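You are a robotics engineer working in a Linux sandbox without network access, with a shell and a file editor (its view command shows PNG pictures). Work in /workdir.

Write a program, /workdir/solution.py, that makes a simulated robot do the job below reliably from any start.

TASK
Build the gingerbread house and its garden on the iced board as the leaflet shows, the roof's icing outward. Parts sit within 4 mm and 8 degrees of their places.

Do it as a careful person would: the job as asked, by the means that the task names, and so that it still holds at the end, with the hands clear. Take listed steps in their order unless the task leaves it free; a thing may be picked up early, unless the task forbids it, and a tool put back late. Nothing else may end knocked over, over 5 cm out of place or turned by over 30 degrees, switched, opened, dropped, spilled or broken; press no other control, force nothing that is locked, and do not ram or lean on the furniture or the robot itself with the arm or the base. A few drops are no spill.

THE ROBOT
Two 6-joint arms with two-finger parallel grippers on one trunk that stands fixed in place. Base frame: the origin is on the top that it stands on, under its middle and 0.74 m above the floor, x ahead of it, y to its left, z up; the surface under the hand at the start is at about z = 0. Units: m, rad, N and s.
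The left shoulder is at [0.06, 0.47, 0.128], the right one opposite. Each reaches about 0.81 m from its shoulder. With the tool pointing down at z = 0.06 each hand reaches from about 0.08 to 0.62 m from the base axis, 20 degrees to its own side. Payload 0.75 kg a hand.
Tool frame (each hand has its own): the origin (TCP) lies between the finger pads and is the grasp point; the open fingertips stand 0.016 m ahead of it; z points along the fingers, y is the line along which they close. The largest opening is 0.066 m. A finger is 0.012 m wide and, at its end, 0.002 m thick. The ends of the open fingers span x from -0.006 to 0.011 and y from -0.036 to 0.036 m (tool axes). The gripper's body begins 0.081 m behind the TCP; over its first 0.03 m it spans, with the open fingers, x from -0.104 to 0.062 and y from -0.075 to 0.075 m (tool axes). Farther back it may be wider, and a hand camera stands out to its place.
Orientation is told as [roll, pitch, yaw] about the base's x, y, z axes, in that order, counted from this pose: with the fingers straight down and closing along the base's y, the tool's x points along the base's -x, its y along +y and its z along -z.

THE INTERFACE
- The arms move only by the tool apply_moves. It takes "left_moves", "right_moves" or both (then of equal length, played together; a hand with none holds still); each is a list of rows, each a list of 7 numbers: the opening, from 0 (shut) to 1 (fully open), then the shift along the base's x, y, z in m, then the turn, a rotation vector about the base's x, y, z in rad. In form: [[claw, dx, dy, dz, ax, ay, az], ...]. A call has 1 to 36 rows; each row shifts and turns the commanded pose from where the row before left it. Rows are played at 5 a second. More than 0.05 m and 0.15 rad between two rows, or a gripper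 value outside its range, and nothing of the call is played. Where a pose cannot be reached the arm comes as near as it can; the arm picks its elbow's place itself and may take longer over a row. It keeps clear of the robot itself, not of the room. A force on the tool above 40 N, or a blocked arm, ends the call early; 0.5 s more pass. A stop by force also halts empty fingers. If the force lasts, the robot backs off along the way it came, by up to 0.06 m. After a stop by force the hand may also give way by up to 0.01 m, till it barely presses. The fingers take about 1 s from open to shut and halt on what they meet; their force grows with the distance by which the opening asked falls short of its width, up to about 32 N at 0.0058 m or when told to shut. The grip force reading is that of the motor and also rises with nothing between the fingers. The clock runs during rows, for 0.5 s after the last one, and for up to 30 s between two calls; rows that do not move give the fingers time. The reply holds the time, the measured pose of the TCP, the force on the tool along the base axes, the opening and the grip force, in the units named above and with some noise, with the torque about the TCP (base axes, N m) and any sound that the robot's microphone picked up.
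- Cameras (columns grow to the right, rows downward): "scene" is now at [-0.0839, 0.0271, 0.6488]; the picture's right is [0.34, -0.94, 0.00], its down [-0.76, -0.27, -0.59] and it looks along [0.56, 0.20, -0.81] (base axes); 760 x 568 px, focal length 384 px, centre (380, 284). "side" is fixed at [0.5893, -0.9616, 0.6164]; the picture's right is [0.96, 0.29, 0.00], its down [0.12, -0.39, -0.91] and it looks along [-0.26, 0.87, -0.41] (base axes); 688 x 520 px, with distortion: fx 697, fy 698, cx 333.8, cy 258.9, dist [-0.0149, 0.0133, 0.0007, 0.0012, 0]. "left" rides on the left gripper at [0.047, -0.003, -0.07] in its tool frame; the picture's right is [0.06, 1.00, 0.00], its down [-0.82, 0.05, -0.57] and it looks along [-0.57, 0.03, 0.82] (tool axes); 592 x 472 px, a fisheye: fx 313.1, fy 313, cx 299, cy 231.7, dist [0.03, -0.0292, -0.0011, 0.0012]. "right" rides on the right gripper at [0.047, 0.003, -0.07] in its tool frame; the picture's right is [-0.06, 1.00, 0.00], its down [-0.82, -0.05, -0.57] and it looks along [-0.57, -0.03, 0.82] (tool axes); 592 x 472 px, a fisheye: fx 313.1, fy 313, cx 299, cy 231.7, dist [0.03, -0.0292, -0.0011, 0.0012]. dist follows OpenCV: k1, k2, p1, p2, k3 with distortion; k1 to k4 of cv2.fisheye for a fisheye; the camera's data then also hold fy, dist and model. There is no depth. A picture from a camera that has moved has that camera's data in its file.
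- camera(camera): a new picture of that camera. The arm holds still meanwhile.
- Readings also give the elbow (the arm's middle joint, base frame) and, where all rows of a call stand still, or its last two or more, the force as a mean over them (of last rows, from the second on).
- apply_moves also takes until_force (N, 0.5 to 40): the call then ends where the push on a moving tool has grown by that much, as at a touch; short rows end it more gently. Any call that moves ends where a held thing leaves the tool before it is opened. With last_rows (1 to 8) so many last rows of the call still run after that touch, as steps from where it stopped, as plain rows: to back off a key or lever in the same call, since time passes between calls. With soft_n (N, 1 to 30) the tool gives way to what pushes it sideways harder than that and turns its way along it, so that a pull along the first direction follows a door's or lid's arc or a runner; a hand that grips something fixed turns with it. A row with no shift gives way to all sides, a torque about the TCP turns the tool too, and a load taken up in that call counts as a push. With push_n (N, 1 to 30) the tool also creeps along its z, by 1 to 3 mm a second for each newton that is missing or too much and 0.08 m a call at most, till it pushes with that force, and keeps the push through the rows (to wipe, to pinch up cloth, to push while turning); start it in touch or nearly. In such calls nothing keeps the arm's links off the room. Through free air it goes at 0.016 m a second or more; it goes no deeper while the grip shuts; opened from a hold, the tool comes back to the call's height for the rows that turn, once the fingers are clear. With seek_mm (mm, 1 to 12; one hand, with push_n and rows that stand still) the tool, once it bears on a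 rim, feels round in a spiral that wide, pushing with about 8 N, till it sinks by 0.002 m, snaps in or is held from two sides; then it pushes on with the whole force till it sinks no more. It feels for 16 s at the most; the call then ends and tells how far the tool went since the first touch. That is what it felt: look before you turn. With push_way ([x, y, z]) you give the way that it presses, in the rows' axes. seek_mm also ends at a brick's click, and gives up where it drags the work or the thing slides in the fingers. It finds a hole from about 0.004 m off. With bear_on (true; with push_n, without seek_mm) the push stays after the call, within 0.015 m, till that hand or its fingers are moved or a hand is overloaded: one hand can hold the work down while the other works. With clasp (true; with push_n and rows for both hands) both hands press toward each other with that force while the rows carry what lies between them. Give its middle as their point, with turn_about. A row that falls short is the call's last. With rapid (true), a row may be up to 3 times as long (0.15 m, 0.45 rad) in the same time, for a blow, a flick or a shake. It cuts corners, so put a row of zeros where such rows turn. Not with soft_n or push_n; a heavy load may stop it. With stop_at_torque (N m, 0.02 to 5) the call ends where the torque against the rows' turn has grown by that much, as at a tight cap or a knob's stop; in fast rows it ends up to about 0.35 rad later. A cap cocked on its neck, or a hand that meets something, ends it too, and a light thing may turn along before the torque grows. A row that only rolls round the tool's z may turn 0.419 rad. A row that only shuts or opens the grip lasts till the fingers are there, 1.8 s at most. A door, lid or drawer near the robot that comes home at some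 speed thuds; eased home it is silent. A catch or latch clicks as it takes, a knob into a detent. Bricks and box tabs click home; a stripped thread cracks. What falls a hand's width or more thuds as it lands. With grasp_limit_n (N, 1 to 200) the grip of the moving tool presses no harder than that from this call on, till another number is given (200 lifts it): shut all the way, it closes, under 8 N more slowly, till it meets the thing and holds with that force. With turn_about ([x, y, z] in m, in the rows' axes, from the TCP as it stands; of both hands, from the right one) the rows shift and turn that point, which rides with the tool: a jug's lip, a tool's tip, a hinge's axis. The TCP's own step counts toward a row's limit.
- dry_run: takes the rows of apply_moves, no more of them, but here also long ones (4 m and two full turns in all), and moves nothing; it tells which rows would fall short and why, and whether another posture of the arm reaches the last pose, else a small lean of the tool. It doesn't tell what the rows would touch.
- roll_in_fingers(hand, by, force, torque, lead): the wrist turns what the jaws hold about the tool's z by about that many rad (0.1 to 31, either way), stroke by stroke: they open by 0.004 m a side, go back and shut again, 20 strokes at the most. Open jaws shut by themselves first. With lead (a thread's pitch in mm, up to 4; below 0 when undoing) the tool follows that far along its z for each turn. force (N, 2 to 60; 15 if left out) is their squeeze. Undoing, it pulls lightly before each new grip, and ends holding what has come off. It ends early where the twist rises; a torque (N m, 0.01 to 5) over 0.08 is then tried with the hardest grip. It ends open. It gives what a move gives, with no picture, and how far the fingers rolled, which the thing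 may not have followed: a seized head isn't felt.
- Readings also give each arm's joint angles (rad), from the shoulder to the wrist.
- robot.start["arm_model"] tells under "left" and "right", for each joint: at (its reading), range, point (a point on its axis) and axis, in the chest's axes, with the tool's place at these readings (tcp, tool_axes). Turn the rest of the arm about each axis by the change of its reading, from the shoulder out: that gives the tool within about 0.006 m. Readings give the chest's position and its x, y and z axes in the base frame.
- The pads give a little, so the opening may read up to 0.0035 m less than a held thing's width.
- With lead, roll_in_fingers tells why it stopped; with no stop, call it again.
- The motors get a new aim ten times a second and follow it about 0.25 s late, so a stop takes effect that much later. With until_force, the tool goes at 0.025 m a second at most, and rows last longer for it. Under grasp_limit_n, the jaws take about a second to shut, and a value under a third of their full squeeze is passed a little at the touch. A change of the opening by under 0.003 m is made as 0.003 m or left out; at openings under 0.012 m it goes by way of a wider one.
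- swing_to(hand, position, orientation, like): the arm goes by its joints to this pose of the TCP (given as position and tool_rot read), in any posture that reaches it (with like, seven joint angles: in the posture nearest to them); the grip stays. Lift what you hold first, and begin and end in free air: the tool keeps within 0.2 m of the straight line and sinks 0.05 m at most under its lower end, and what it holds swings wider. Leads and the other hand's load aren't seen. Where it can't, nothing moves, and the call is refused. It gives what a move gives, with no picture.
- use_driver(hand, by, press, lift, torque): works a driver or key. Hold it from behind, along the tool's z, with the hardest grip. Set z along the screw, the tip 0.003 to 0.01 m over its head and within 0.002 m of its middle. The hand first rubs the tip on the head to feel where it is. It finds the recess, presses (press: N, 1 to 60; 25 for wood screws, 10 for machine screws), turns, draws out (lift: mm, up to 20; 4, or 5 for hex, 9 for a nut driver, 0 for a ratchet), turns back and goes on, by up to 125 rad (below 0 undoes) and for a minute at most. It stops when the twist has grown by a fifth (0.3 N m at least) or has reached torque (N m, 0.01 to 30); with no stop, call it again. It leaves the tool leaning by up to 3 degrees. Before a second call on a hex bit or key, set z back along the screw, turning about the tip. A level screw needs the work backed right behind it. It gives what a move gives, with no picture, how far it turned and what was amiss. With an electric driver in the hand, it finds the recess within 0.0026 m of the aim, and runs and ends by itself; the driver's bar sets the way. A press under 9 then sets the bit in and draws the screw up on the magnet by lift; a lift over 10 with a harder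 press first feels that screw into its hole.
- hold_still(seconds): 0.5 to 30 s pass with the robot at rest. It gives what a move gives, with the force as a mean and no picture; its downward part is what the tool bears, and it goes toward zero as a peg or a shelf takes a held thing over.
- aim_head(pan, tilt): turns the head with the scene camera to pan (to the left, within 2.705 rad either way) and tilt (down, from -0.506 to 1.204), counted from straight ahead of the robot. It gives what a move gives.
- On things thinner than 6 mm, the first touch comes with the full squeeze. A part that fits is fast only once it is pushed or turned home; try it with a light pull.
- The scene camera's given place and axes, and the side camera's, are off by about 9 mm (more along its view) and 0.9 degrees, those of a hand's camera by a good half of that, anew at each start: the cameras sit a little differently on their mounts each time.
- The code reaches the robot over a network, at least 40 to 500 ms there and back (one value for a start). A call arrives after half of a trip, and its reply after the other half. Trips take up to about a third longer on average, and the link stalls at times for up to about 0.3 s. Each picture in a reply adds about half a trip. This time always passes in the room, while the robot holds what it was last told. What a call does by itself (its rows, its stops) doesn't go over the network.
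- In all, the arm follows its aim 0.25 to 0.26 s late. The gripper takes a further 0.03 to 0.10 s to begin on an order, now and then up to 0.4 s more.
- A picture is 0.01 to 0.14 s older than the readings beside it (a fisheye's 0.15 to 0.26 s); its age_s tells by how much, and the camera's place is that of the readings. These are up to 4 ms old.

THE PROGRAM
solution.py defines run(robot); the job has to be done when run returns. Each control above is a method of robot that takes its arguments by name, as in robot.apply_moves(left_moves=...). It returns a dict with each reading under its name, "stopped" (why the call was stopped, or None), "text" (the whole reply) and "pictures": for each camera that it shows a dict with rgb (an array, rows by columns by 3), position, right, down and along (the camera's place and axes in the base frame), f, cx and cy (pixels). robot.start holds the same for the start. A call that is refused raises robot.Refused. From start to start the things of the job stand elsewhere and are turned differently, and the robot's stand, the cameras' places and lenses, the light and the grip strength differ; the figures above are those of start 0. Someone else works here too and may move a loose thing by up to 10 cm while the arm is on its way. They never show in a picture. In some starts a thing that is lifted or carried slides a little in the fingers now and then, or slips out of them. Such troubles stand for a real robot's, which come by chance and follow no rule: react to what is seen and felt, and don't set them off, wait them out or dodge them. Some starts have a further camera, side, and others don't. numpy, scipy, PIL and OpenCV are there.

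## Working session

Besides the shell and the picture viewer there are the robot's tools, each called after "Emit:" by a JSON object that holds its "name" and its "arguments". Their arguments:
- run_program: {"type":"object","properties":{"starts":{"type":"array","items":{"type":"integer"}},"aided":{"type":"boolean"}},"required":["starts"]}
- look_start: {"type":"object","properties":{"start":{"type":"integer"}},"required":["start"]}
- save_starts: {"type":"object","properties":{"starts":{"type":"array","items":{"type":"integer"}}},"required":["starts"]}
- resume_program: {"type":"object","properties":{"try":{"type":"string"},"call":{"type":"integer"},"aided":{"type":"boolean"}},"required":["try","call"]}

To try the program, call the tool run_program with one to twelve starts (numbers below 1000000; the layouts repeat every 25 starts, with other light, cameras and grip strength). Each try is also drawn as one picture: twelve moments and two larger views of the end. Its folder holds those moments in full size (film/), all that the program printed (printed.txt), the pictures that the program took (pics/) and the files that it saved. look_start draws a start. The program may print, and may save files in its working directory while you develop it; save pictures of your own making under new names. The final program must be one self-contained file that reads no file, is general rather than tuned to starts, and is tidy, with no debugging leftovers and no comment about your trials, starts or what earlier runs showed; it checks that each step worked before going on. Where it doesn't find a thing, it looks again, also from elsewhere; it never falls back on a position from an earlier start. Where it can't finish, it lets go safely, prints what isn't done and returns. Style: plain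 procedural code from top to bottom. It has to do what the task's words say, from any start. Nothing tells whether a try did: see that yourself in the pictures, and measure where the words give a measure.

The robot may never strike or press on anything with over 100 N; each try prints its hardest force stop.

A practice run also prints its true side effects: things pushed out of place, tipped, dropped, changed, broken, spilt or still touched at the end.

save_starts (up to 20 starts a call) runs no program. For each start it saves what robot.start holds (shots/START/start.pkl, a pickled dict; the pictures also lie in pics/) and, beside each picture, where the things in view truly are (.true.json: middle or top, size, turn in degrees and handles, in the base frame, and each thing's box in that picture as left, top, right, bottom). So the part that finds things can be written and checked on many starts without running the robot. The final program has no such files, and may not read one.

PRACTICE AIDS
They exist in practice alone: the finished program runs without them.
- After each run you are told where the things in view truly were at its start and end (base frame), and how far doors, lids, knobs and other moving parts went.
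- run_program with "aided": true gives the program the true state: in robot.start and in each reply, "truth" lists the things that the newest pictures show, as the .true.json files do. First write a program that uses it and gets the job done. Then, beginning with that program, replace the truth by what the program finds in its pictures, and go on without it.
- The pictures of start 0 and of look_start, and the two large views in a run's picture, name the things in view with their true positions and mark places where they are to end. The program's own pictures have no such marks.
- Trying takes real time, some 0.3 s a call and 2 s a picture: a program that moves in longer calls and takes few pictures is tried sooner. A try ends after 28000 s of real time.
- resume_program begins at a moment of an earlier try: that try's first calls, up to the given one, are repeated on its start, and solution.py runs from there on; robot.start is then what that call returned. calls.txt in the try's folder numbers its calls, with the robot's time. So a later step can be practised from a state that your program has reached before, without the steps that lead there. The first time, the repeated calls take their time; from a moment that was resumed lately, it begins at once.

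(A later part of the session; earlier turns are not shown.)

```bash
cd /workdir && ls && wc -l src/*.py && cat build.py
```

```text
ba.py
build.py
cl
dev.py
dv.py
ed.py
exp1.py
exp2.py
explib.py
fing.pkl
fing0.py
fing1.py
geo.py
kin0.py
kin1.pkl
kin1.py
kin2.pkl
kin2.py
lg
m.py
mont.py
pics
plotj.py
runs
shapeba.py
shots
so.py
solution.py
src
st.py
start0
sv.py
t1.py
t2.py
t3.py
t4.py
t5.py
t6.py
tail.py
tb.py
tb2.py
tf.py
tg.py
ti.py
tj.py
tk.py
tl.py
tl2.py
tm.py
tn.py
tp.py
tp2.py
tq.py
tq2.py
tr.py
tr.sh
tro.py
truth.pkl
ts.py
tt.py
tu.py
tv.py
tw.py
tw2.py
tw3.py
tx.py
v
  194 src/a_base.py
  211 src/b_shapes.py
  224 src/c_vision.py
  251 src/d_world.py
  246 src/e_motion.py
  197 src/f_look.py
  167 src/g_plan.py
  355 src/h_skills.py
  169 src/z_main.py
 2014 total
import glob,sys
# build.py [final] [resume=path] [exp=file]
s=''.join(open(f).read() for f in sorted(glob.glob('/workdir/src/*.py')))
opt=dict((a.split('=')+[''])[:2] for a in sys.argv[1:])
if 'final' not in opt:
    s+='\nRESUME = %r\n'%opt.get('resume')+open('/workdir/tail.py').read()+(open(opt['exp']).read() if 'exp' in opt else '')
open('/workdir/solution.py','w').write(s); compile(s,'solution.py','exec'); print(s.count('\n'),'lines')
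```

```bash
cd /workdir && cat src/a_base.py src/b_shapes.py src/c_vision.py
```

```text
"""Build the gingerbread house and its garden on the iced board.

Every thing is known by its shape and is found by fitting that shape's edges to the pictures of the hand
cameras.  Lengths are in metres and angles in radians unless a name or a comment says otherwise; a pose
is a 4 x 4 matrix.
"""
from contextlib import suppress
from functools import cache
from itertools import product

import cv2
import numpy as np
from scipy.linalg import block_diag
from scipy.ndimage import gaussian_filter1d, map_coordinates
from scipy.spatial import cKDTree
from scipy.spatial.transform import Rotation

MM = 0.001
DEG = np.pi / 180
HANDS = ("left", "right")
inv = np.linalg.inv
norm = np.linalg.norm


class Record:
    """A bundle of named values."""

    def __init__(self, **values):
        vars(self).update(values)


class Trouble(Exception):
    """A step could not be done."""


class NoWay(Trouble):
    """An arm could not set out."""


# ---------------------------------------------------------------- poses

def shift(x=0.0, y=0.0, z=0.0):
    pose = np.eye(4)
    pose[:3, 3] = x, y, z
    return pose


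def turn(axis, angle):
    i, j = {"x": (1, 2), "y": (2, 0), "z": (0, 1)}[axis]
    pose = np.eye(4)
    pose[i, i] = pose[j, j] = np.cos(angle)
    pose[j, i] = np.sin(angle)
    pose[i, j] = -pose[j, i]
    return pose


def from_vector(vector):
    """The pose for a shift and a rotation vector."""
    pose = shift(*vector[:3])
    pose[:3, :3] = cv2.Rodrigues(np.array(vector[3:], float))[0]
    return pose


def to_vector(pose):
    return np.r_[pose[:3, 3], Rotation.from_matrix(pose[:3, :3]).as_rotvec()]


def from_axes(x, z, origin):
    """The pose with this z axis and with its x axis as near to x as can be."""
    z = unit(np.array(z, float))
    x = unit(np.array(x, float) - z * np.dot(x, z))
    pose = shift(*origin)
    pose[:3, :3] = np.c_[x, np.cross(z, x), z]
    return pose


def apply(pose, points):
    return np.asarray(points) @ pose[:3, :3].T + pose[:3, 3]


def unit(vectors):
    return vectors / (norm(vectors, axis=-1, keepdims=True) + 1e-12)


def heading(pose):
    return np.arctan2(pose[1, 0], pose[0, 0])


def levelled(pose):
    """The same place and heading, standing flat on the table."""
    return shift(pose[0, 3], pose[1, 3]) @ turn("z", heading(pose))


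def apart(a, b):
    """The distance and the angle between two poses."""
    difference = to_vector(inv(a) @ b)
    return norm(difference[:3]), norm(difference[3:])


# ---------------------------------------------------------------- arm kinematics

SHOULDER = {"left": np.array([0.06, 0.47, 0.128]), "right": np.array([0.06, -0.47, 0.128])}
JOINT_SIGN = {"left": np.array([-1, 1, 1, -1, 1, -1]), "right": np.ones(6)}
JOINT_LOW = np.array([-2.5, -1.75, 0.6, -2.0, 0.22, -2.97])      # short of a straight elbow or wrist
JOINT_HIGH = np.array([2.5, 1.17, 3.0, 2.0, 2.15, 2.97])
UPPER_ARM, UPPER_BEND, FOREARM, WRIST_TO_TCP = np.hypot(0.06, 0.3), np.arctan2(0.06, 0.3), 0.3, 0.2
DOWN = np.diag([-1.0, 1.0, -1.0, 1.0])


def links(hand, q):
    """The poses of the elbow, the wrist and the tool at the joint angles q."""
    elbow = shift(*SHOULDER[hand]) @ turn("z", q[0]) @ turn("y", q[1]) @ shift(0.06, 0, 0.3) @ turn("y", q[2])
    wrist = elbow @ shift(z=FOREARM) @ turn("z", q[3]) @ turn("y", q[4])
    return elbow, wrist, wrist @ turn("z", q[5]) @ shift(z=WRIST_TO_TCP)


def forward(hand, q):
    return links(hand, q)[2]


def inverse(hand, tool, near=None):
    """The joint angles for a tool pose, elbow up, or None where the wrist is out of reach.

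    With near, they are those of the same posture; otherwise the wrist bends downward."""
    wrist = tool[:3, 3] - WRIST_TO_TCP * tool[:3, 2] - SHOULDER[hand]
    reach = norm(wrist)
    bend = (reach ** 2 - UPPER_ARM ** 2 - FOREARM ** 2) / (2 * UPPER_ARM * FOREARM)
    if abs(bend) > 1:
        return None
    bend = np.arccos(bend)
    lead = np.arctan2(FOREARM * np.sin(bend), UPPER_ARM + FOREARM * np.cos(bend))
    q = np.zeros(6)
    q[:3] = np.arctan2(wrist[1], wrist[0]), np.arccos(wrist[2] / reach) - lead - UPPER_BEND, bend + UPPER_BEND
    rest = (turn("z", q[0]) @ turn("y", q[1] + q[2]))[:3, :3].T @ tool[:3, :3]
    options = []
    for s in (1, -1):
        q[3:] = (np.arctan2(s * rest[1, 2], s * rest[0, 2]), s * np.arccos(np.clip(rest[2, 2], -1, 1)),
                 np.arctan2(s * rest[2, 1], -s * rest[2, 0]))
        options.append(q.copy() if near is None else near + (q - near + np.pi) % (2 * np.pi) - np.pi)
    return options[0] if near is None else min(options, key=lambda option: norm(option - near))


# ---------------------------------------------------------------- cameras

def fisheye_gain(k, angle):
    square = angle * angle
    return 1 + square * (k[0] + square * (k[1] + square * (k[2] + square * k[3])))


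def project(view, points):
    """The pixels of points that are given in the camera's frame."""
    if view.fisheye:
        radius = np.hypot(points[..., 0], points[..., 1]) + 1e-12
        angle = np.minimum(np.arctan2(radius, points[..., 2]), 1.5)
        scale = angle * fisheye_gain(view.dist, angle) / radius
    else:
        scale = 1 / np.maximum(points[..., 2], 1e-3)
    return points[..., :2] * scale[..., None] * view.focal + view.centre


def pixels(view, points):
    """The pixels of points that are given in the base frame."""
    return project(view, apply(inv(view.pose), points))


def rays(view, spots):
    """Unit directions through pixels, in the base frame."""
    flat = (np.asarray(spots, float) - view.centre) / view.focal
    radius = norm(flat, axis=-1, keepdims=True) + 1e-12
    angle = radius if view.fisheye else np.arctan(radius)
    for _ in range(8 if view.fisheye else 0):
        angle = np.minimum(radius / fisheye_gain(view.dist, angle), 1.5)
    return np.concatenate([flat / radius * np.sin(angle), np.cos(angle)], -1) @ view.pose[:3, :3].T


def in_frame(view, spots, border=4):
    height, width = view.rgb.shape[:2]
    inside = ((spots > border) & (spots < (width - 1 - border, height - 1 - border))).all(-1)
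    return inside & (norm(spots - view.centre, axis=-1) < 318) if view.fisheye else inside


def sample(image, spots, order=1):
    if image.ndim == 3:
        return np.stack([sample(image[..., c], spots, order) for c in range(image.shape[2])], -1)
    return map_coordinates(image, [spots[..., 1], spots[..., 0]], order=order, mode="nearest")


def make_view(picture):
    rgb = np.asarray(picture["rgb"], np.float32)
    return Record(rgb=rgb, hidden=np.zeros(rgb.shape[:2], np.uint8),
                  pose=from_axes(picture["right"], picture["along"], picture["position"]),
                  fisheye=picture.get("model") == "fisheye", dist=picture.get("dist"),
                  focal=np.array([picture["f"], picture.get("fy", picture["f"])]),
                  centre=np.array([picture["cx"], picture["cy"]]))


# ---------------------------------------------------------------- shapes
# A shape has a body (an outline in x and z, drawn out along y), points on its surface, and edges.
# Each row of edges holds a point, the normals of the two faces that meet there, and two colour cues, of which
# either may show.  A cue weighs the step in log red, green and blue from outside an edge to inside it.

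CUES = {"brown": (2.8, 0, -2.8), "wood": (5.0, 0, -5.0), "green": (-3.3, 3.3, 0), "red": (2.5, -2.5, 0),
        "yellow": (0, 2.5, -2.5), "dark": (-1.1, -1.1, -1.1), "white": (0, 3.0, 3.0),
        "striped": (0, -1.5, 4.5, 2.5, -2.5, 0)}
UP = np.array([0.0, 0.0, 1.0])


def spaced(a, b, step):
    """Points at the middles of equal pieces of the line from a to b."""
    a, b = np.array(a, float), np.array(b, float)
    count = max(1, int(round(norm(b - a) / step)))
    return a + (np.arange(count)[:, None] + 0.5) / count * (b - a)


def edge_rows(points_mm, face_a, face_b, cue):
    cues = np.resize(CUES[cue], (2, 3))
    return np.hstack(np.broadcast_arrays(np.asarray(points_mm) * MM, face_a, face_b, *cues))


def mark_rows(points_mm, outward, cue, facing=UP):
    """Edges of something flat that is drawn on a face."""
    return edge_rows(points_mm, facing + 0.001 * outward, 0.001 * outward - facing, cue)


def moved_edges(pose, edges):
    turned = edges[:, :9].reshape(-1, 3, 3) @ pose[:3, :3].T
    turned[:, 0] += pose[:3, 3]
    return np.c_[turned.reshape(-1, 9), edges[:, 9:]]


def oblong_mark(x, y, length, width, cue="dark", z=16):
    corners = np.array([(-length, -width), (length, -width), (length, width), (-length, width)]) / 2 + (x, y)
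    rows = []
    for a, b in zip(corners, np.roll(corners, -1, 0)):
        outward = unit(np.array([b[1] - a[1], a[0] - b[0], 0]))
        rows.append(mark_rows(spaced((*a, z), (*b, z), 4), outward, cue))
    return np.vstack(rows)


def round_mark(x, y, radius, z=16):
    angles = np.arange(8) * np.pi / 4
    outward = np.c_[np.cos(angles), np.sin(angles), 0 * angles]
    return mark_rows(outward * radius + (x, y, z), outward, "dark")


def mirrored(half):
    return np.array(half + [(-x, z) for x, z in half[::-1] if x], float)


def arc(x, z, radius, first, last, count):
    angles = np.linspace(first, last, count) * DEG
    return list(zip(x + radius * np.cos(angles), z + radius * np.sin(angles)))


def prism(half_outline, thickness, cue, step=2.5):
    """A plate from the right half of its outline, listed anticlockwise, in mm."""
    outline, y = mirrored(half_outline), thickness / 2
    corners = np.c_[outline[:, 0], 0 * outline[:, 0], outline[:, 1]]
    runs = unit(np.roll(corners, -1, 0) - corners)
    rims, across = np.cross(runs, (0, -1, 0)), np.array([0, 1.0, 0])
    edges, surface = [], []
    for k, (a, b) in enumerate(zip(corners, np.roll(corners, -1, 0))):
        for side in (across, -across):
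            edges.append(edge_rows(spaced(a, b, step) + side * y, side, rims[k], cue))
        if runs[k] @ rims[k - 1] < 0:
            edges.append(edge_rows(spaced(a - across * (y - 1), a + across * (y - 1), step * 0.6),
                                   rims[k - 1], rims[k], cue))
        for depth in np.linspace(-y, y, 2 + int(thickness / step / 1.4)):
            surface.append(np.vstack([a, spaced(a, b, 1.4 * step)]) + across * depth)
    low, high = outline.min(0), outline.max(0)
    surface += [[(x, -y, z), (x, y, z)] for x in np.arange(low[0], high[0], 1.4 * step)
                for z in np.arange(low[1], high[1], 1.4 * step)
                if cv2.pointPolygonTest(np.float32(outline), (x, z), True) > 1]
    return Record(outline=outline * MM, half=y * MM, cue=cue, round=False, height=high[1] * MM,
                  edges=np.vstack(edges), surface=np.vstack(surface) * MM)


def lathe(pieces):
    """A round thing about z from pieces, each a list of (radius, z) in mm with the cue of its outline, if any."""
    angles = np.arange(24) * np.pi / 12
    radial = np.c_[np.cos(angles), np.sin(angles), 0 * angles]
    between = unit(radial + np.roll(radial, 1, 0))
    edges, surface = [], []
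    for profile, cue in pieces:
        profile = np.array(profile, float)
        runs = unit(np.diff(profile, axis=0))
        facets = [between * run[1] - UP * run[0] for run in runs]
        for k, facet in enumerate(facets):
            for radius, z in spaced(profile[k], profile[k + 1], 2.5):
                surface.append(radial[::3] * radius + UP * z)
                if cue:
                    edges.append(edge_rows(radial * radius + UP * z, facet, np.roll(facet, -1, 0), cue))
            if k and cue:
                edges.append(edge_rows(between * profile[k, 0] + UP * profile[k, 1], facets[k - 1], facet, cue))
    outline = mirrored([corner for profile, _ in pieces for corner in profile]) * MM
    return Record(outline=outline, half=outline[:, 0].max(), cue=cue, round=True,
                  height=outline[:, 1].max(), edges=np.vstack(edges), surface=np.vstack(surface) * MM)


def slab(width, length, height, cue):
    return prism([(width / 2, 0), (width / 2, height)], length, cue, step=4)


HOLES = {"yellow": 122, "red": -115.4}


def board():
    """A red base under white icing, with the slots, the holes and the stones of the path."""
    shape = slab(280, 210, 16, "red")
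    shape.edges = np.vstack([shape.edges[shape.edges[:, 2] == 0], oblong_mark(0, 0, 280, 210, "white")]
                            + [oblong_mark(x, 32, 7.4, 126.4) for x in (-43, 43)]
                            + [oblong_mark(x, 20, 34.4, 7.4) for x in (-107, 107)]
                            + [oblong_mark(-58, -75, 38.4, 7.4), oblong_mark(58, -75, 67.4, 7.4)]
                            + [round_mark(x, -72, 2.7) for x in HOLES.values()]
                            + [round_mark(4 * (-1) ** k, -28 - 16 * k, 6) for k in range(5)])
    return shape


def notch(x, mouth, root):
    """A slot for a crossing plate, met from the left at the bottom or from the right at the top."""
    s = np.sign(root - mouth)
    side = [(-6.7, mouth), (-3.7, mouth + 3 * s), (-3.7, root)]
    return [(x + s * dx, z) for dx, z in side + [(-dx, z) for dx, z in side[::-1]]]


def gable(door):
    return prism(door + notch(43, 0, 37) + [(60, 0), (60, 50.5), (71, 66.6), (65.9, 71.7), (61, 66.8), (4.8, 123)], 6, "brown")


def lollipop(colour):
    collar = [(2, 8), (7.4, 8), (7.4, 11), (4, 14), (2, 14)]
    return lathe([([(0, 0), (2, 0), (2, 8)], None), (collar, colour), ([(2, 14), (2, 46)], None),
                  (arc(0, 57, 11, -80, 90, 13), colour)])


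WALL = prism([(62, 0), (62, 80)] + notch(43, 80, 43), 6, "brown")
DOOR_GABLE = gable(arc(0, 36.5, 14.5, 75, 0, 6) + [(14.5, 0)])
WINDOW_GABLE = gable([])
ROOF = prism([(62, 0), (62, 84)], 6, "brown")
LOWER_TREE = prism([(16, 0), (16, 16), (28, 16), (16, 36), (22.5, 36), (11.5, 58)] + notch(0, 58, 32.5)[:3], 6, "green")
POINTED_TREE = prism(notch(0, 0, 27)[3:] + [(16, 0), (16, 8), (28, 8), (16, 28), (22.5, 28), (10.5, 50), (15.2, 50),
                                            (0, 76)], 6, "green")
MAN = prism([(18, 0), (18, 8.5), (9.8, 27.5), (9.8, 36)] + arc(19.5, 41.2, 5.1, -90, 90, 7) + [(6, 46.6), (6, 50.5)]
            + arc(0, 59, 10.4, -40, 70, 7) + [(0, 69.5)], 6, "brown")
FENCE = prism([(32.5, 0), (32.5, 35), (26, 43), (19.5, 35), (13, 43), (6.5, 35), (0, 43)], 6, "brown")
STICK = lathe([([(0, 0), (6, 0), (6, 120), (0, 120)], "striped")])
LOLLIPOPS = {"yellow": lollipop("yellow"), "red": lollipop("red")}

BOARD = board()
RACK = slab(156, 240, 19.5, "wood")
TRAY = slab(165, 240, 20, "wood")


def leaflet():
    sheet, lean = prism([(210, 0), (210, 297)], 1, "white", step=6), turn("x", -30 * DEG)
    return Record(outline=None, cue="white", edges=moved_edges(lean, sheet.edges), surface=apply(lean, sheet.surface))


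LEAFLET = leaflet()


def box(x, y, z):
    return np.array(list(product(x, y, z))) * MM


def box_surface(x, y, z, step):
    ticks = [np.linspace(low, high, 2 + int((high - low) / step)) for low, high in (x, y, z)]
    return np.array([p for p in product(*ticks) if p[0] in x or p[1] in y or p[2] in z]) * MM


def tube(a, b, radius):
    angles = np.arange(20) * np.pi / 10
    ring = apply(from_axes((0.3, 0.9, 0.1), np.subtract(b, a), (0, 0, 0)), np.c_[np.cos(angles), np.sin(angles), 0 * angles])
    return (spaced(a, b, 0.012)[:, None] + radius * ring).reshape(-1, 3)


# The hand in the tool's frame, in mm: a finger's corners, its sharp edges, its cross-sections (z, x from, x to,
# y from, y to), and the boxes of the rail, the camera, the housing on the far side and the wrist.
FINGER = np.array([(-1.6, 0, 15.1), (9, 0, 15.1), (8.6, 2.4, 15), (-1.6, 2.4, 15), (-25, 6.5, -50), (-21, 26.5, -42),
                   (19.8, 26.5, -42), (21, 5.7, -42), (28, 7, -54), (28, 30, -54), (-25, 30, -54), (-25, 8, -68),
                   (20, 30, -68)]) * MM
FINGER_LINES = [((-2.3, 0.15, 12), (-24.3, 6.3, -48), (-1, 0, 0)), ((1, 0, 15.1), (7, 0, 15.1), (0, -0.5, 1)),
                ((9, 3.4, 11.8), (17.6, 21.7, -30.8), (1, 1, 0.3))]
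FINGER_SECTIONS = np.array([(-70, -27, 28, 8, 30), (-55, -27, 28, 7, 30), (-42, -22, 20, 5.7, 26.5), (15.1, -1.6, 9, 0, 2.4)])
HAND_BOXES = [((-22, 22), (-75, 75), (-110, -81)), ((22, 62), (-13, 13), (-100, -68)),
              ((-104, -60), (-30, 30), (-135, -95)), ((-60, -28), (-15, 15), (-150, -115)),
              ((-28, 28), (-30, 30), (-165, -110))]
PINCH_X = 3.7 * MM


def finger(points, gap, side):
    """Points of a finger, moved to their places at this gap."""
    return (points + (0, gap / 2, 0)) * (1, side, 1)


@cache
def hand_surface(gap_mm):
    """Points on the hand, each with the room that it needs around it."""
    points = []
    for z in (15.1, 12, 9, 5, 1, -4, -10, -16, -23, -32, -42, -55, -68):
        x0, x1, y0, y1 = (np.interp(z, FINGER_SECTIONS[:, 0], column) for column in FINGER_SECTIONS.T[1:])
        points.append(box(np.linspace(x0, x1, 3 + (z < 0)), np.linspace(y0, y1, 2 + (z < -20)), [z]))
    points = np.vstack([finger(np.vstack(points), gap_mm * MM, side) for side in (1, -1)]
                       + [box_surface(*sides, 16) for sides in HAND_BOXES])
    return points, np.interp(points[:, 2], (-0.08, -0.01), (0.007, 0))


# ---------------------------------------------------------------- fitting shapes to pictures

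RANDOM = np.random.default_rng(0)
CELL = 0.004
GAMMA = 2.2


def spread(shift_mm, turn_deg, about=(0, 0, 0)):
    """The covariance of a pose that may be shifted, and turned about a point, by so much."""
    sizes = np.r_[np.broadcast_to(shift_mm, 3) * MM, np.broadcast_to(turn_deg, 3) * DEG]
    return carried(shift(*about), np.diag(sizes ** 2))


def adjoint(pose):
    rotation = pose[:3, :3]
    return np.block([[rotation, np.cross(pose[:3, 3], rotation.T).T], [np.zeros((3, 3)), rotation]])


def carried(pose, covariance):
    """A covariance, told in the frame in which its own frame has this pose."""
    return adjoint(pose) @ covariance @ adjoint(pose).T


def cover(view, points, margin=4):
    """Mark what a convex body takes up in the picture as hidden."""
    points = np.vstack([(1 - t) * points[:, None] + t * points[None] for t in (0, 0.25, 0.5)]).reshape(-1, 3)
    points = apply(inv(view.pose), points)
    if (points[:, 2] > 0.005).any():
        hull = cv2.convexHull(np.int32(project(view, points[points[:, 2] > 0.005])))
        cv2.fillConvexPoly(view.hidden, hull, 1)
        cv2.polylines(view.hidden, [hull], True, 1, 2 * margin)


def hits(shape, pose, eye, points, beyond):
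    """Which rays from the eye pass through the body before they reach their points, or at all if beyond."""
    eye, points = apply(inv(pose), eye), apply(inv(pose), points)
    ray = points - eye + 1e-12
    enter, leave = np.sort([(y - eye[1]) / ray[:, 1] for y in (-shape.half, shape.half)], 0)
    enter, leave = np.maximum(enter, 0), np.minimum(leave, np.inf if beyond else 1)
    corner, run = shape.outline - eye[::2], np.roll(shape.outline, -1, 0) - shape.outline
    area = np.outer(ray[:, 0], run[:, 1]) - np.outer(ray[:, 2], run[:, 0]) + 1e-18
    reach = (corner[:, 0] * run[:, 1] - corner[:, 1] * run[:, 0]) / area
    part = (np.outer(ray[:, 2], corner[:, 0]) - np.outer(ray[:, 0], corner[:, 1])) / area
    crossing = (part >= 0) & (part < 1)
    before, within = (crossing & (reach < enter[:, None])).sum(1), (crossing & (reach < leave[:, None])).sum(1)
    return (enter < leave) & ((before % 2 == 1) | (within > before))


def contour(view, edges, pose, bodies):
    """The edges that show as outlines, with their pixels and with how these follow a small move of the pose.

    Each body that may hide them is (shape, pose, margin in pixels, whether it also blinds edges before it)."""
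    eye = view.pose[:3, 3]
    to_eye = unit(apply(inv(pose), eye) - edges[:, :3])
    a, b = (edges[:, 3:6] * to_eye).sum(1), (edges[:, 6:9] * to_eye).sum(1)
    index = np.flatnonzero(a * b < 0)
    outward = unit(edges[index, 3:6] * abs(b[index, None]) + edges[index, 6:9] * abs(a[index, None]))
    points, step = apply(pose, edges[index, :3]), outward @ pose[:3, :3].T
    spots = pixels(view, points)
    way = (pixels(view, points + 1e-5 * step) - spots) / 1e-5
    gain = norm(way, axis=1, keepdims=True) + 1e-9
    shown = in_frame(view, spots) & ((points - eye) @ view.pose[:3, 2] > 0.02) & (sample(view.hidden, spots, 0) == 0)
    for shape, place, margin, beyond in bodies:
        for offset in {0.3, margin, -margin} - {0}:
            probes = points + step / gain * offset
            shown[shown] = ~hits(shape, place, eye, probes[shown] + 0.004 * (eye - probes[shown]), beyond)
    slope = gain * np.c_[outward, np.cross(edges[index, :3], outward)]
    return Record(index=index[shown], spots=spots[shown], way=(way / gain)[shown], slope=slope[shown],
                  cues=edges[index[shown], 9:])


def responses(view, outline, reach):
    """Along each outline's normal, in half pixels: how well each place fits the cue, and its sharpness."""
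    steps = np.arange(-2 * reach - 8, 2 * reach + 9) / 2
    colours = sample(view.rgb, outline.spots[:, None] + steps[:, None] * outline.way[:, None])
    level = np.log(gaussian_filter1d(colours, 1.2, axis=1) + 12) @ outline.cues.reshape(-1, 2, 3).transpose(0, 2, 1)
    fitting = np.clip(level[:, 4:-12] - level[:, 12:-4], 0, 1).max(2)
    light = colours ** GAMMA / (colours.mean((1, 2), keepdims=True) + 1) ** (GAMMA - 1) / GAMMA
    sharpness = norm(gaussian_filter1d(light, 1.5, axis=1, order=1), axis=2)
    left, middle, right = sharpness[:, 7:-9], sharpness[:, 8:-8], sharpness[:, 9:-7]
    peak = (middle > left) & (middle >= right)
    offsets = steps[8:-8] + 0.25 * (left - right) / np.minimum(left - 2 * middle + right, -1e-6)
    return peak * fitting * np.clip(middle / 2.5, 0, 1), offsets


def doubts(slope, covariance):
    """By how many pixels each outline is uncertain."""
    return np.sqrt(((slope @ covariance) * slope).sum(1))


def best_guess(strength, slope, centre, covariance, reach):
    """The move that brings most outlines onto edges, found by drawing ever closer guesses.

    Outlines that alone tell about some direction count for more."""
    belief, best, scatter = inv(covariance), centre, covariance
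    worth = doubts(slope, inv(belief + slope.T @ slope)) ** 2 + 3 / len(slope)
    blurs = np.array([1.6, 2.5, 4, 7, 12, 20])
    tables = np.stack([np.minimum(gaussian_filter1d(strength, blur, axis=1, mode="constant") * blur * 2.5, 1)
                       for blur in blurs])
    rows = np.arange(len(slope))
    for _ in range(7):
        table = tables[np.minimum(np.searchsorted(blurs, 0.7 * doubts(slope, scatter)), 5), rows]
        guesses = best + RANDOM.standard_normal((600, 6)) @ np.linalg.cholesky(scatter).T
        columns = np.clip(np.rint(2 * (guesses @ slope.T + reach)), 0, 4 * reach).astype(int)
        score = 8 * table[rows, columns] @ worth - 0.5 * doubts(guesses - centre, belief) ** 2
        elite = guesses[np.argsort(-score)[:30]]
        best, scatter = elite[:8].mean(0), np.cov(elite.T) * 1.4 + 1e-6 * covariance
    return best


def fit(view, edges, prior, covariance, others=(), own=()):
    """Fit a pose to the picture, from a prior pose and its covariance.

    Gives the pose, the picture's information about it, how the picture pulls it from the prior, and the
    count and share of the outlines that were found."""
    pose, swell = prior, 0.0
    for stage, shrink in enumerate((1, 0.4, 0.15, 0, 0, 0)):
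        bodies = list(others) + [(shape, pose @ place, margin, beyond) for shape, place, margin, beyond in own]
        outline = contour(view, edges, pose, bodies)
        if len(outline.spots) < 6:
            return Record(count=0, share=0.0)
        reach = int(np.clip(3 * shrink * doubts(outline.slope, covariance).max(), 3, 60))
        strength, offsets = responses(view, outline, reach)
        back = to_vector(inv(pose) @ prior)
        if shrink:
            some = slice(None, None, 1 + len(strength) // 200)
            pose = pose @ from_vector(best_guess(strength[some], outline.slope[some], back * (stage == 0),
                                                 covariance * shrink ** 2, reach))
            continue
        rows, width = np.arange(len(strength)), 2.5 / (stage - 2)
        columns = np.argmax(strength * np.exp(-0.5 * (offsets / (width + 1)) ** 2), 1)
        strength, offsets = strength[rows, columns], offsets[rows, columns]
        strength *= strength > 0.3
        slope, move = np.c_[outline.slope, np.ones(len(rows))], np.r_[np.zeros(6), swell]
        belief = block_diag(inv(covariance), 1 / 0.25 ** 2)
        for _ in range(4):
            misfit = offsets - slope @ move
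            weights = strength / (1 + (misfit / (0.45 * width)) ** 2) ** 2 / (0.3 ** 2 * (1 + len(rows) / 60))
            normal = slope.T * weights @ slope
            move = np.linalg.solve(normal + belief, slope.T * weights @ offsets + belief @ np.r_[back, 0])
        pose, swell = pose @ from_vector(move[:6]), move[6]
    found = (strength > 0) & (abs(misfit) < 0.8)
    information = normal[:6, :6] - np.outer(normal[6, :6], normal[6, :6]) / (normal[6, 6] + belief[6, 6])
    return Record(pose=pose, information=information, pull=inv(covariance) @ to_vector(inv(prior) @ pose),
                  count=found.sum(), share=found.mean(), outline=outline, misfit=misfit, found=found, swell=swell)


def standing_scores(view, edges, around, span, headings):
    """How well a picture shows a thing that stands flat, for each heading and each cell within a span of a point."""
    inner, border = int(span / CELL), int(abs(edges[:, :2]).max() * 1.42 / CELL) + 2
    ticks = np.arange(-inner - border, inner + border + 1) * CELL
    grid = np.stack(np.meshgrid(around[0] + ticks, around[1] + ticks, [0.0], indexing="ij"), -1)[:, :, 0]
    logs = np.log(cv2.GaussianBlur(view.rgb, (0, 0), 1.2) + 12)

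    @cache
    def from_above(level):
        spots = np.float32(pixels(view, grid + UP * level * 0.005))
        shown = np.uint8(in_frame(view, spots) & (sample(view.hidden, spots, 0) == 0))
        return cv2.remap(logs, spots[..., 0], spots[..., 1], cv2.INTER_LINEAR), cv2.erode(shown, np.ones((3, 3)))

    @cache
    def evidence(level, cue, twelfth):
        picture, shown = from_above(level)
        along_x, along_y = np.gradient(picture @ np.float32(cue))
        fall = -2.5 * (along_x * np.cos(twelfth * np.pi / 6) + along_y * np.sin(twelfth * np.pi / 6))
        across = 2.5 * np.hypot(along_x, along_y)
        near = cv2.dilate(np.float32(np.clip(fall, 0, 1) * (fall > 0.85 * across) * shown), np.ones((3, 3)))
        return cv2.GaussianBlur(near, (0, 0), 0.8) - np.float32(0.25) * shown

    size = 2 * inner + 1
    scores = np.zeros((len(headings), size, size), np.float32)
    for score, angle in zip(scores, headings):
        turned = moved_edges(turn("z", angle), edges)
        to_eye = unit(view.pose[:3, 3] - turned[:, :3] - (*around[:2], 0))
        a, b = (turned[:, 3:6] * to_eye).sum(1), (turned[:, 6:9] * to_eye).sum(1)
        outward = turned[:, 3:6] * abs(b[:, None]) + turned[:, 6:9] * abs(a[:, None])
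        keys = np.rint(np.c_[turned[:, :2] / CELL + border, turned[:, 2] / 0.005,
                             np.arctan2(outward[:, 1], outward[:, 0]) * 6 / np.pi]).astype(int)
        index = np.flatnonzero(a * b < 0)
        for k in index[np.linspace(0, len(index) - 1, 220).astype(int)]:
            i, j, level, twelfth = keys[k]
            score += evidence(level, tuple(edges[k, 9:12]), twelfth % 12)[i:i + size, j:j + size]
    return scores


def search(views, edges, around, span, headings):
    """The likeliest places for a thing that stands flat within a span of a point, best first."""
    scores, best = sum(standing_scores(view, edges, around, span, headings) for view in views), []
    for k in np.argsort(-scores.max((1, 2))):
        cell = np.subtract(np.unravel_index(scores[k].argmax(), scores[k].shape), int(span / CELL))
        pose = shift(*(around[:2] + cell * CELL)) @ turn("z", headings[k])
        if all(max(np.divide(apart(pose, other), (0.015, 8 * DEG))) > 1 for other in best):
            best.append(pose)
    return best[:4]


def coloured(view, colour):
    """Where a picture shows a lollipop's colour."""
    red, green, blue = np.log(cv2.GaussianBlur(view.rgb, (0, 0), 0.8) + 12).transpose(2, 0, 1)
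    if colour == "red":
        return (red - green > 0.55) & (green - blue < 0.45 * (red - green) - 0.05) & (view.hidden == 0)
    return (green - blue > 0.7) & (red - green < 0.4 * (green - blue)) & (red > green - 0.05) & (view.hidden == 0)


def lying_lollipops(view, colour):
    """Poses of lollipops on the table or on the board that would explain round spots of their colour."""
    mask, angles = coloured(view, colour), np.arange(90) * 4 * DEG
    count, labels, stats, centres = cv2.connectedComponentsWithStats(np.uint8(mask))
    ways, poses = unit(np.c_[np.cos(angles), np.sin(angles), 0.09 + 0 * angles]), []
    for k, level in product(range(1, count), (0.011, 0.028)):
        ray, (_, _, width, height, area) = rays(view, centres[k]), stats[k]
        if area < 25 or ray[2] > -0.3 or not 0.65 < width / height < 1.55 or area < 0.55 * width * height:
            continue
        distance = (level - view.pose[2, 3]) / ray[2]
        if not 0.0087 < np.sqrt(area / np.pi) * distance / view.focal[0] < 0.014:
            continue
        ball = view.pose[:3, 3] + ray * distance
        collars = sample(cv2.GaussianBlur(np.float32(mask & (labels != k)), (0, 0), width / 6),
                         pixels(view, ball - 0.0455 * ways))
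        peaks = (collars > np.maximum(np.roll(collars, 1), 0.15)) & (collars >= np.roll(collars, -1))
        poses += [from_axes(UP, way, ball - 0.057 * way) for way in ways[peaks]]
    return poses
```

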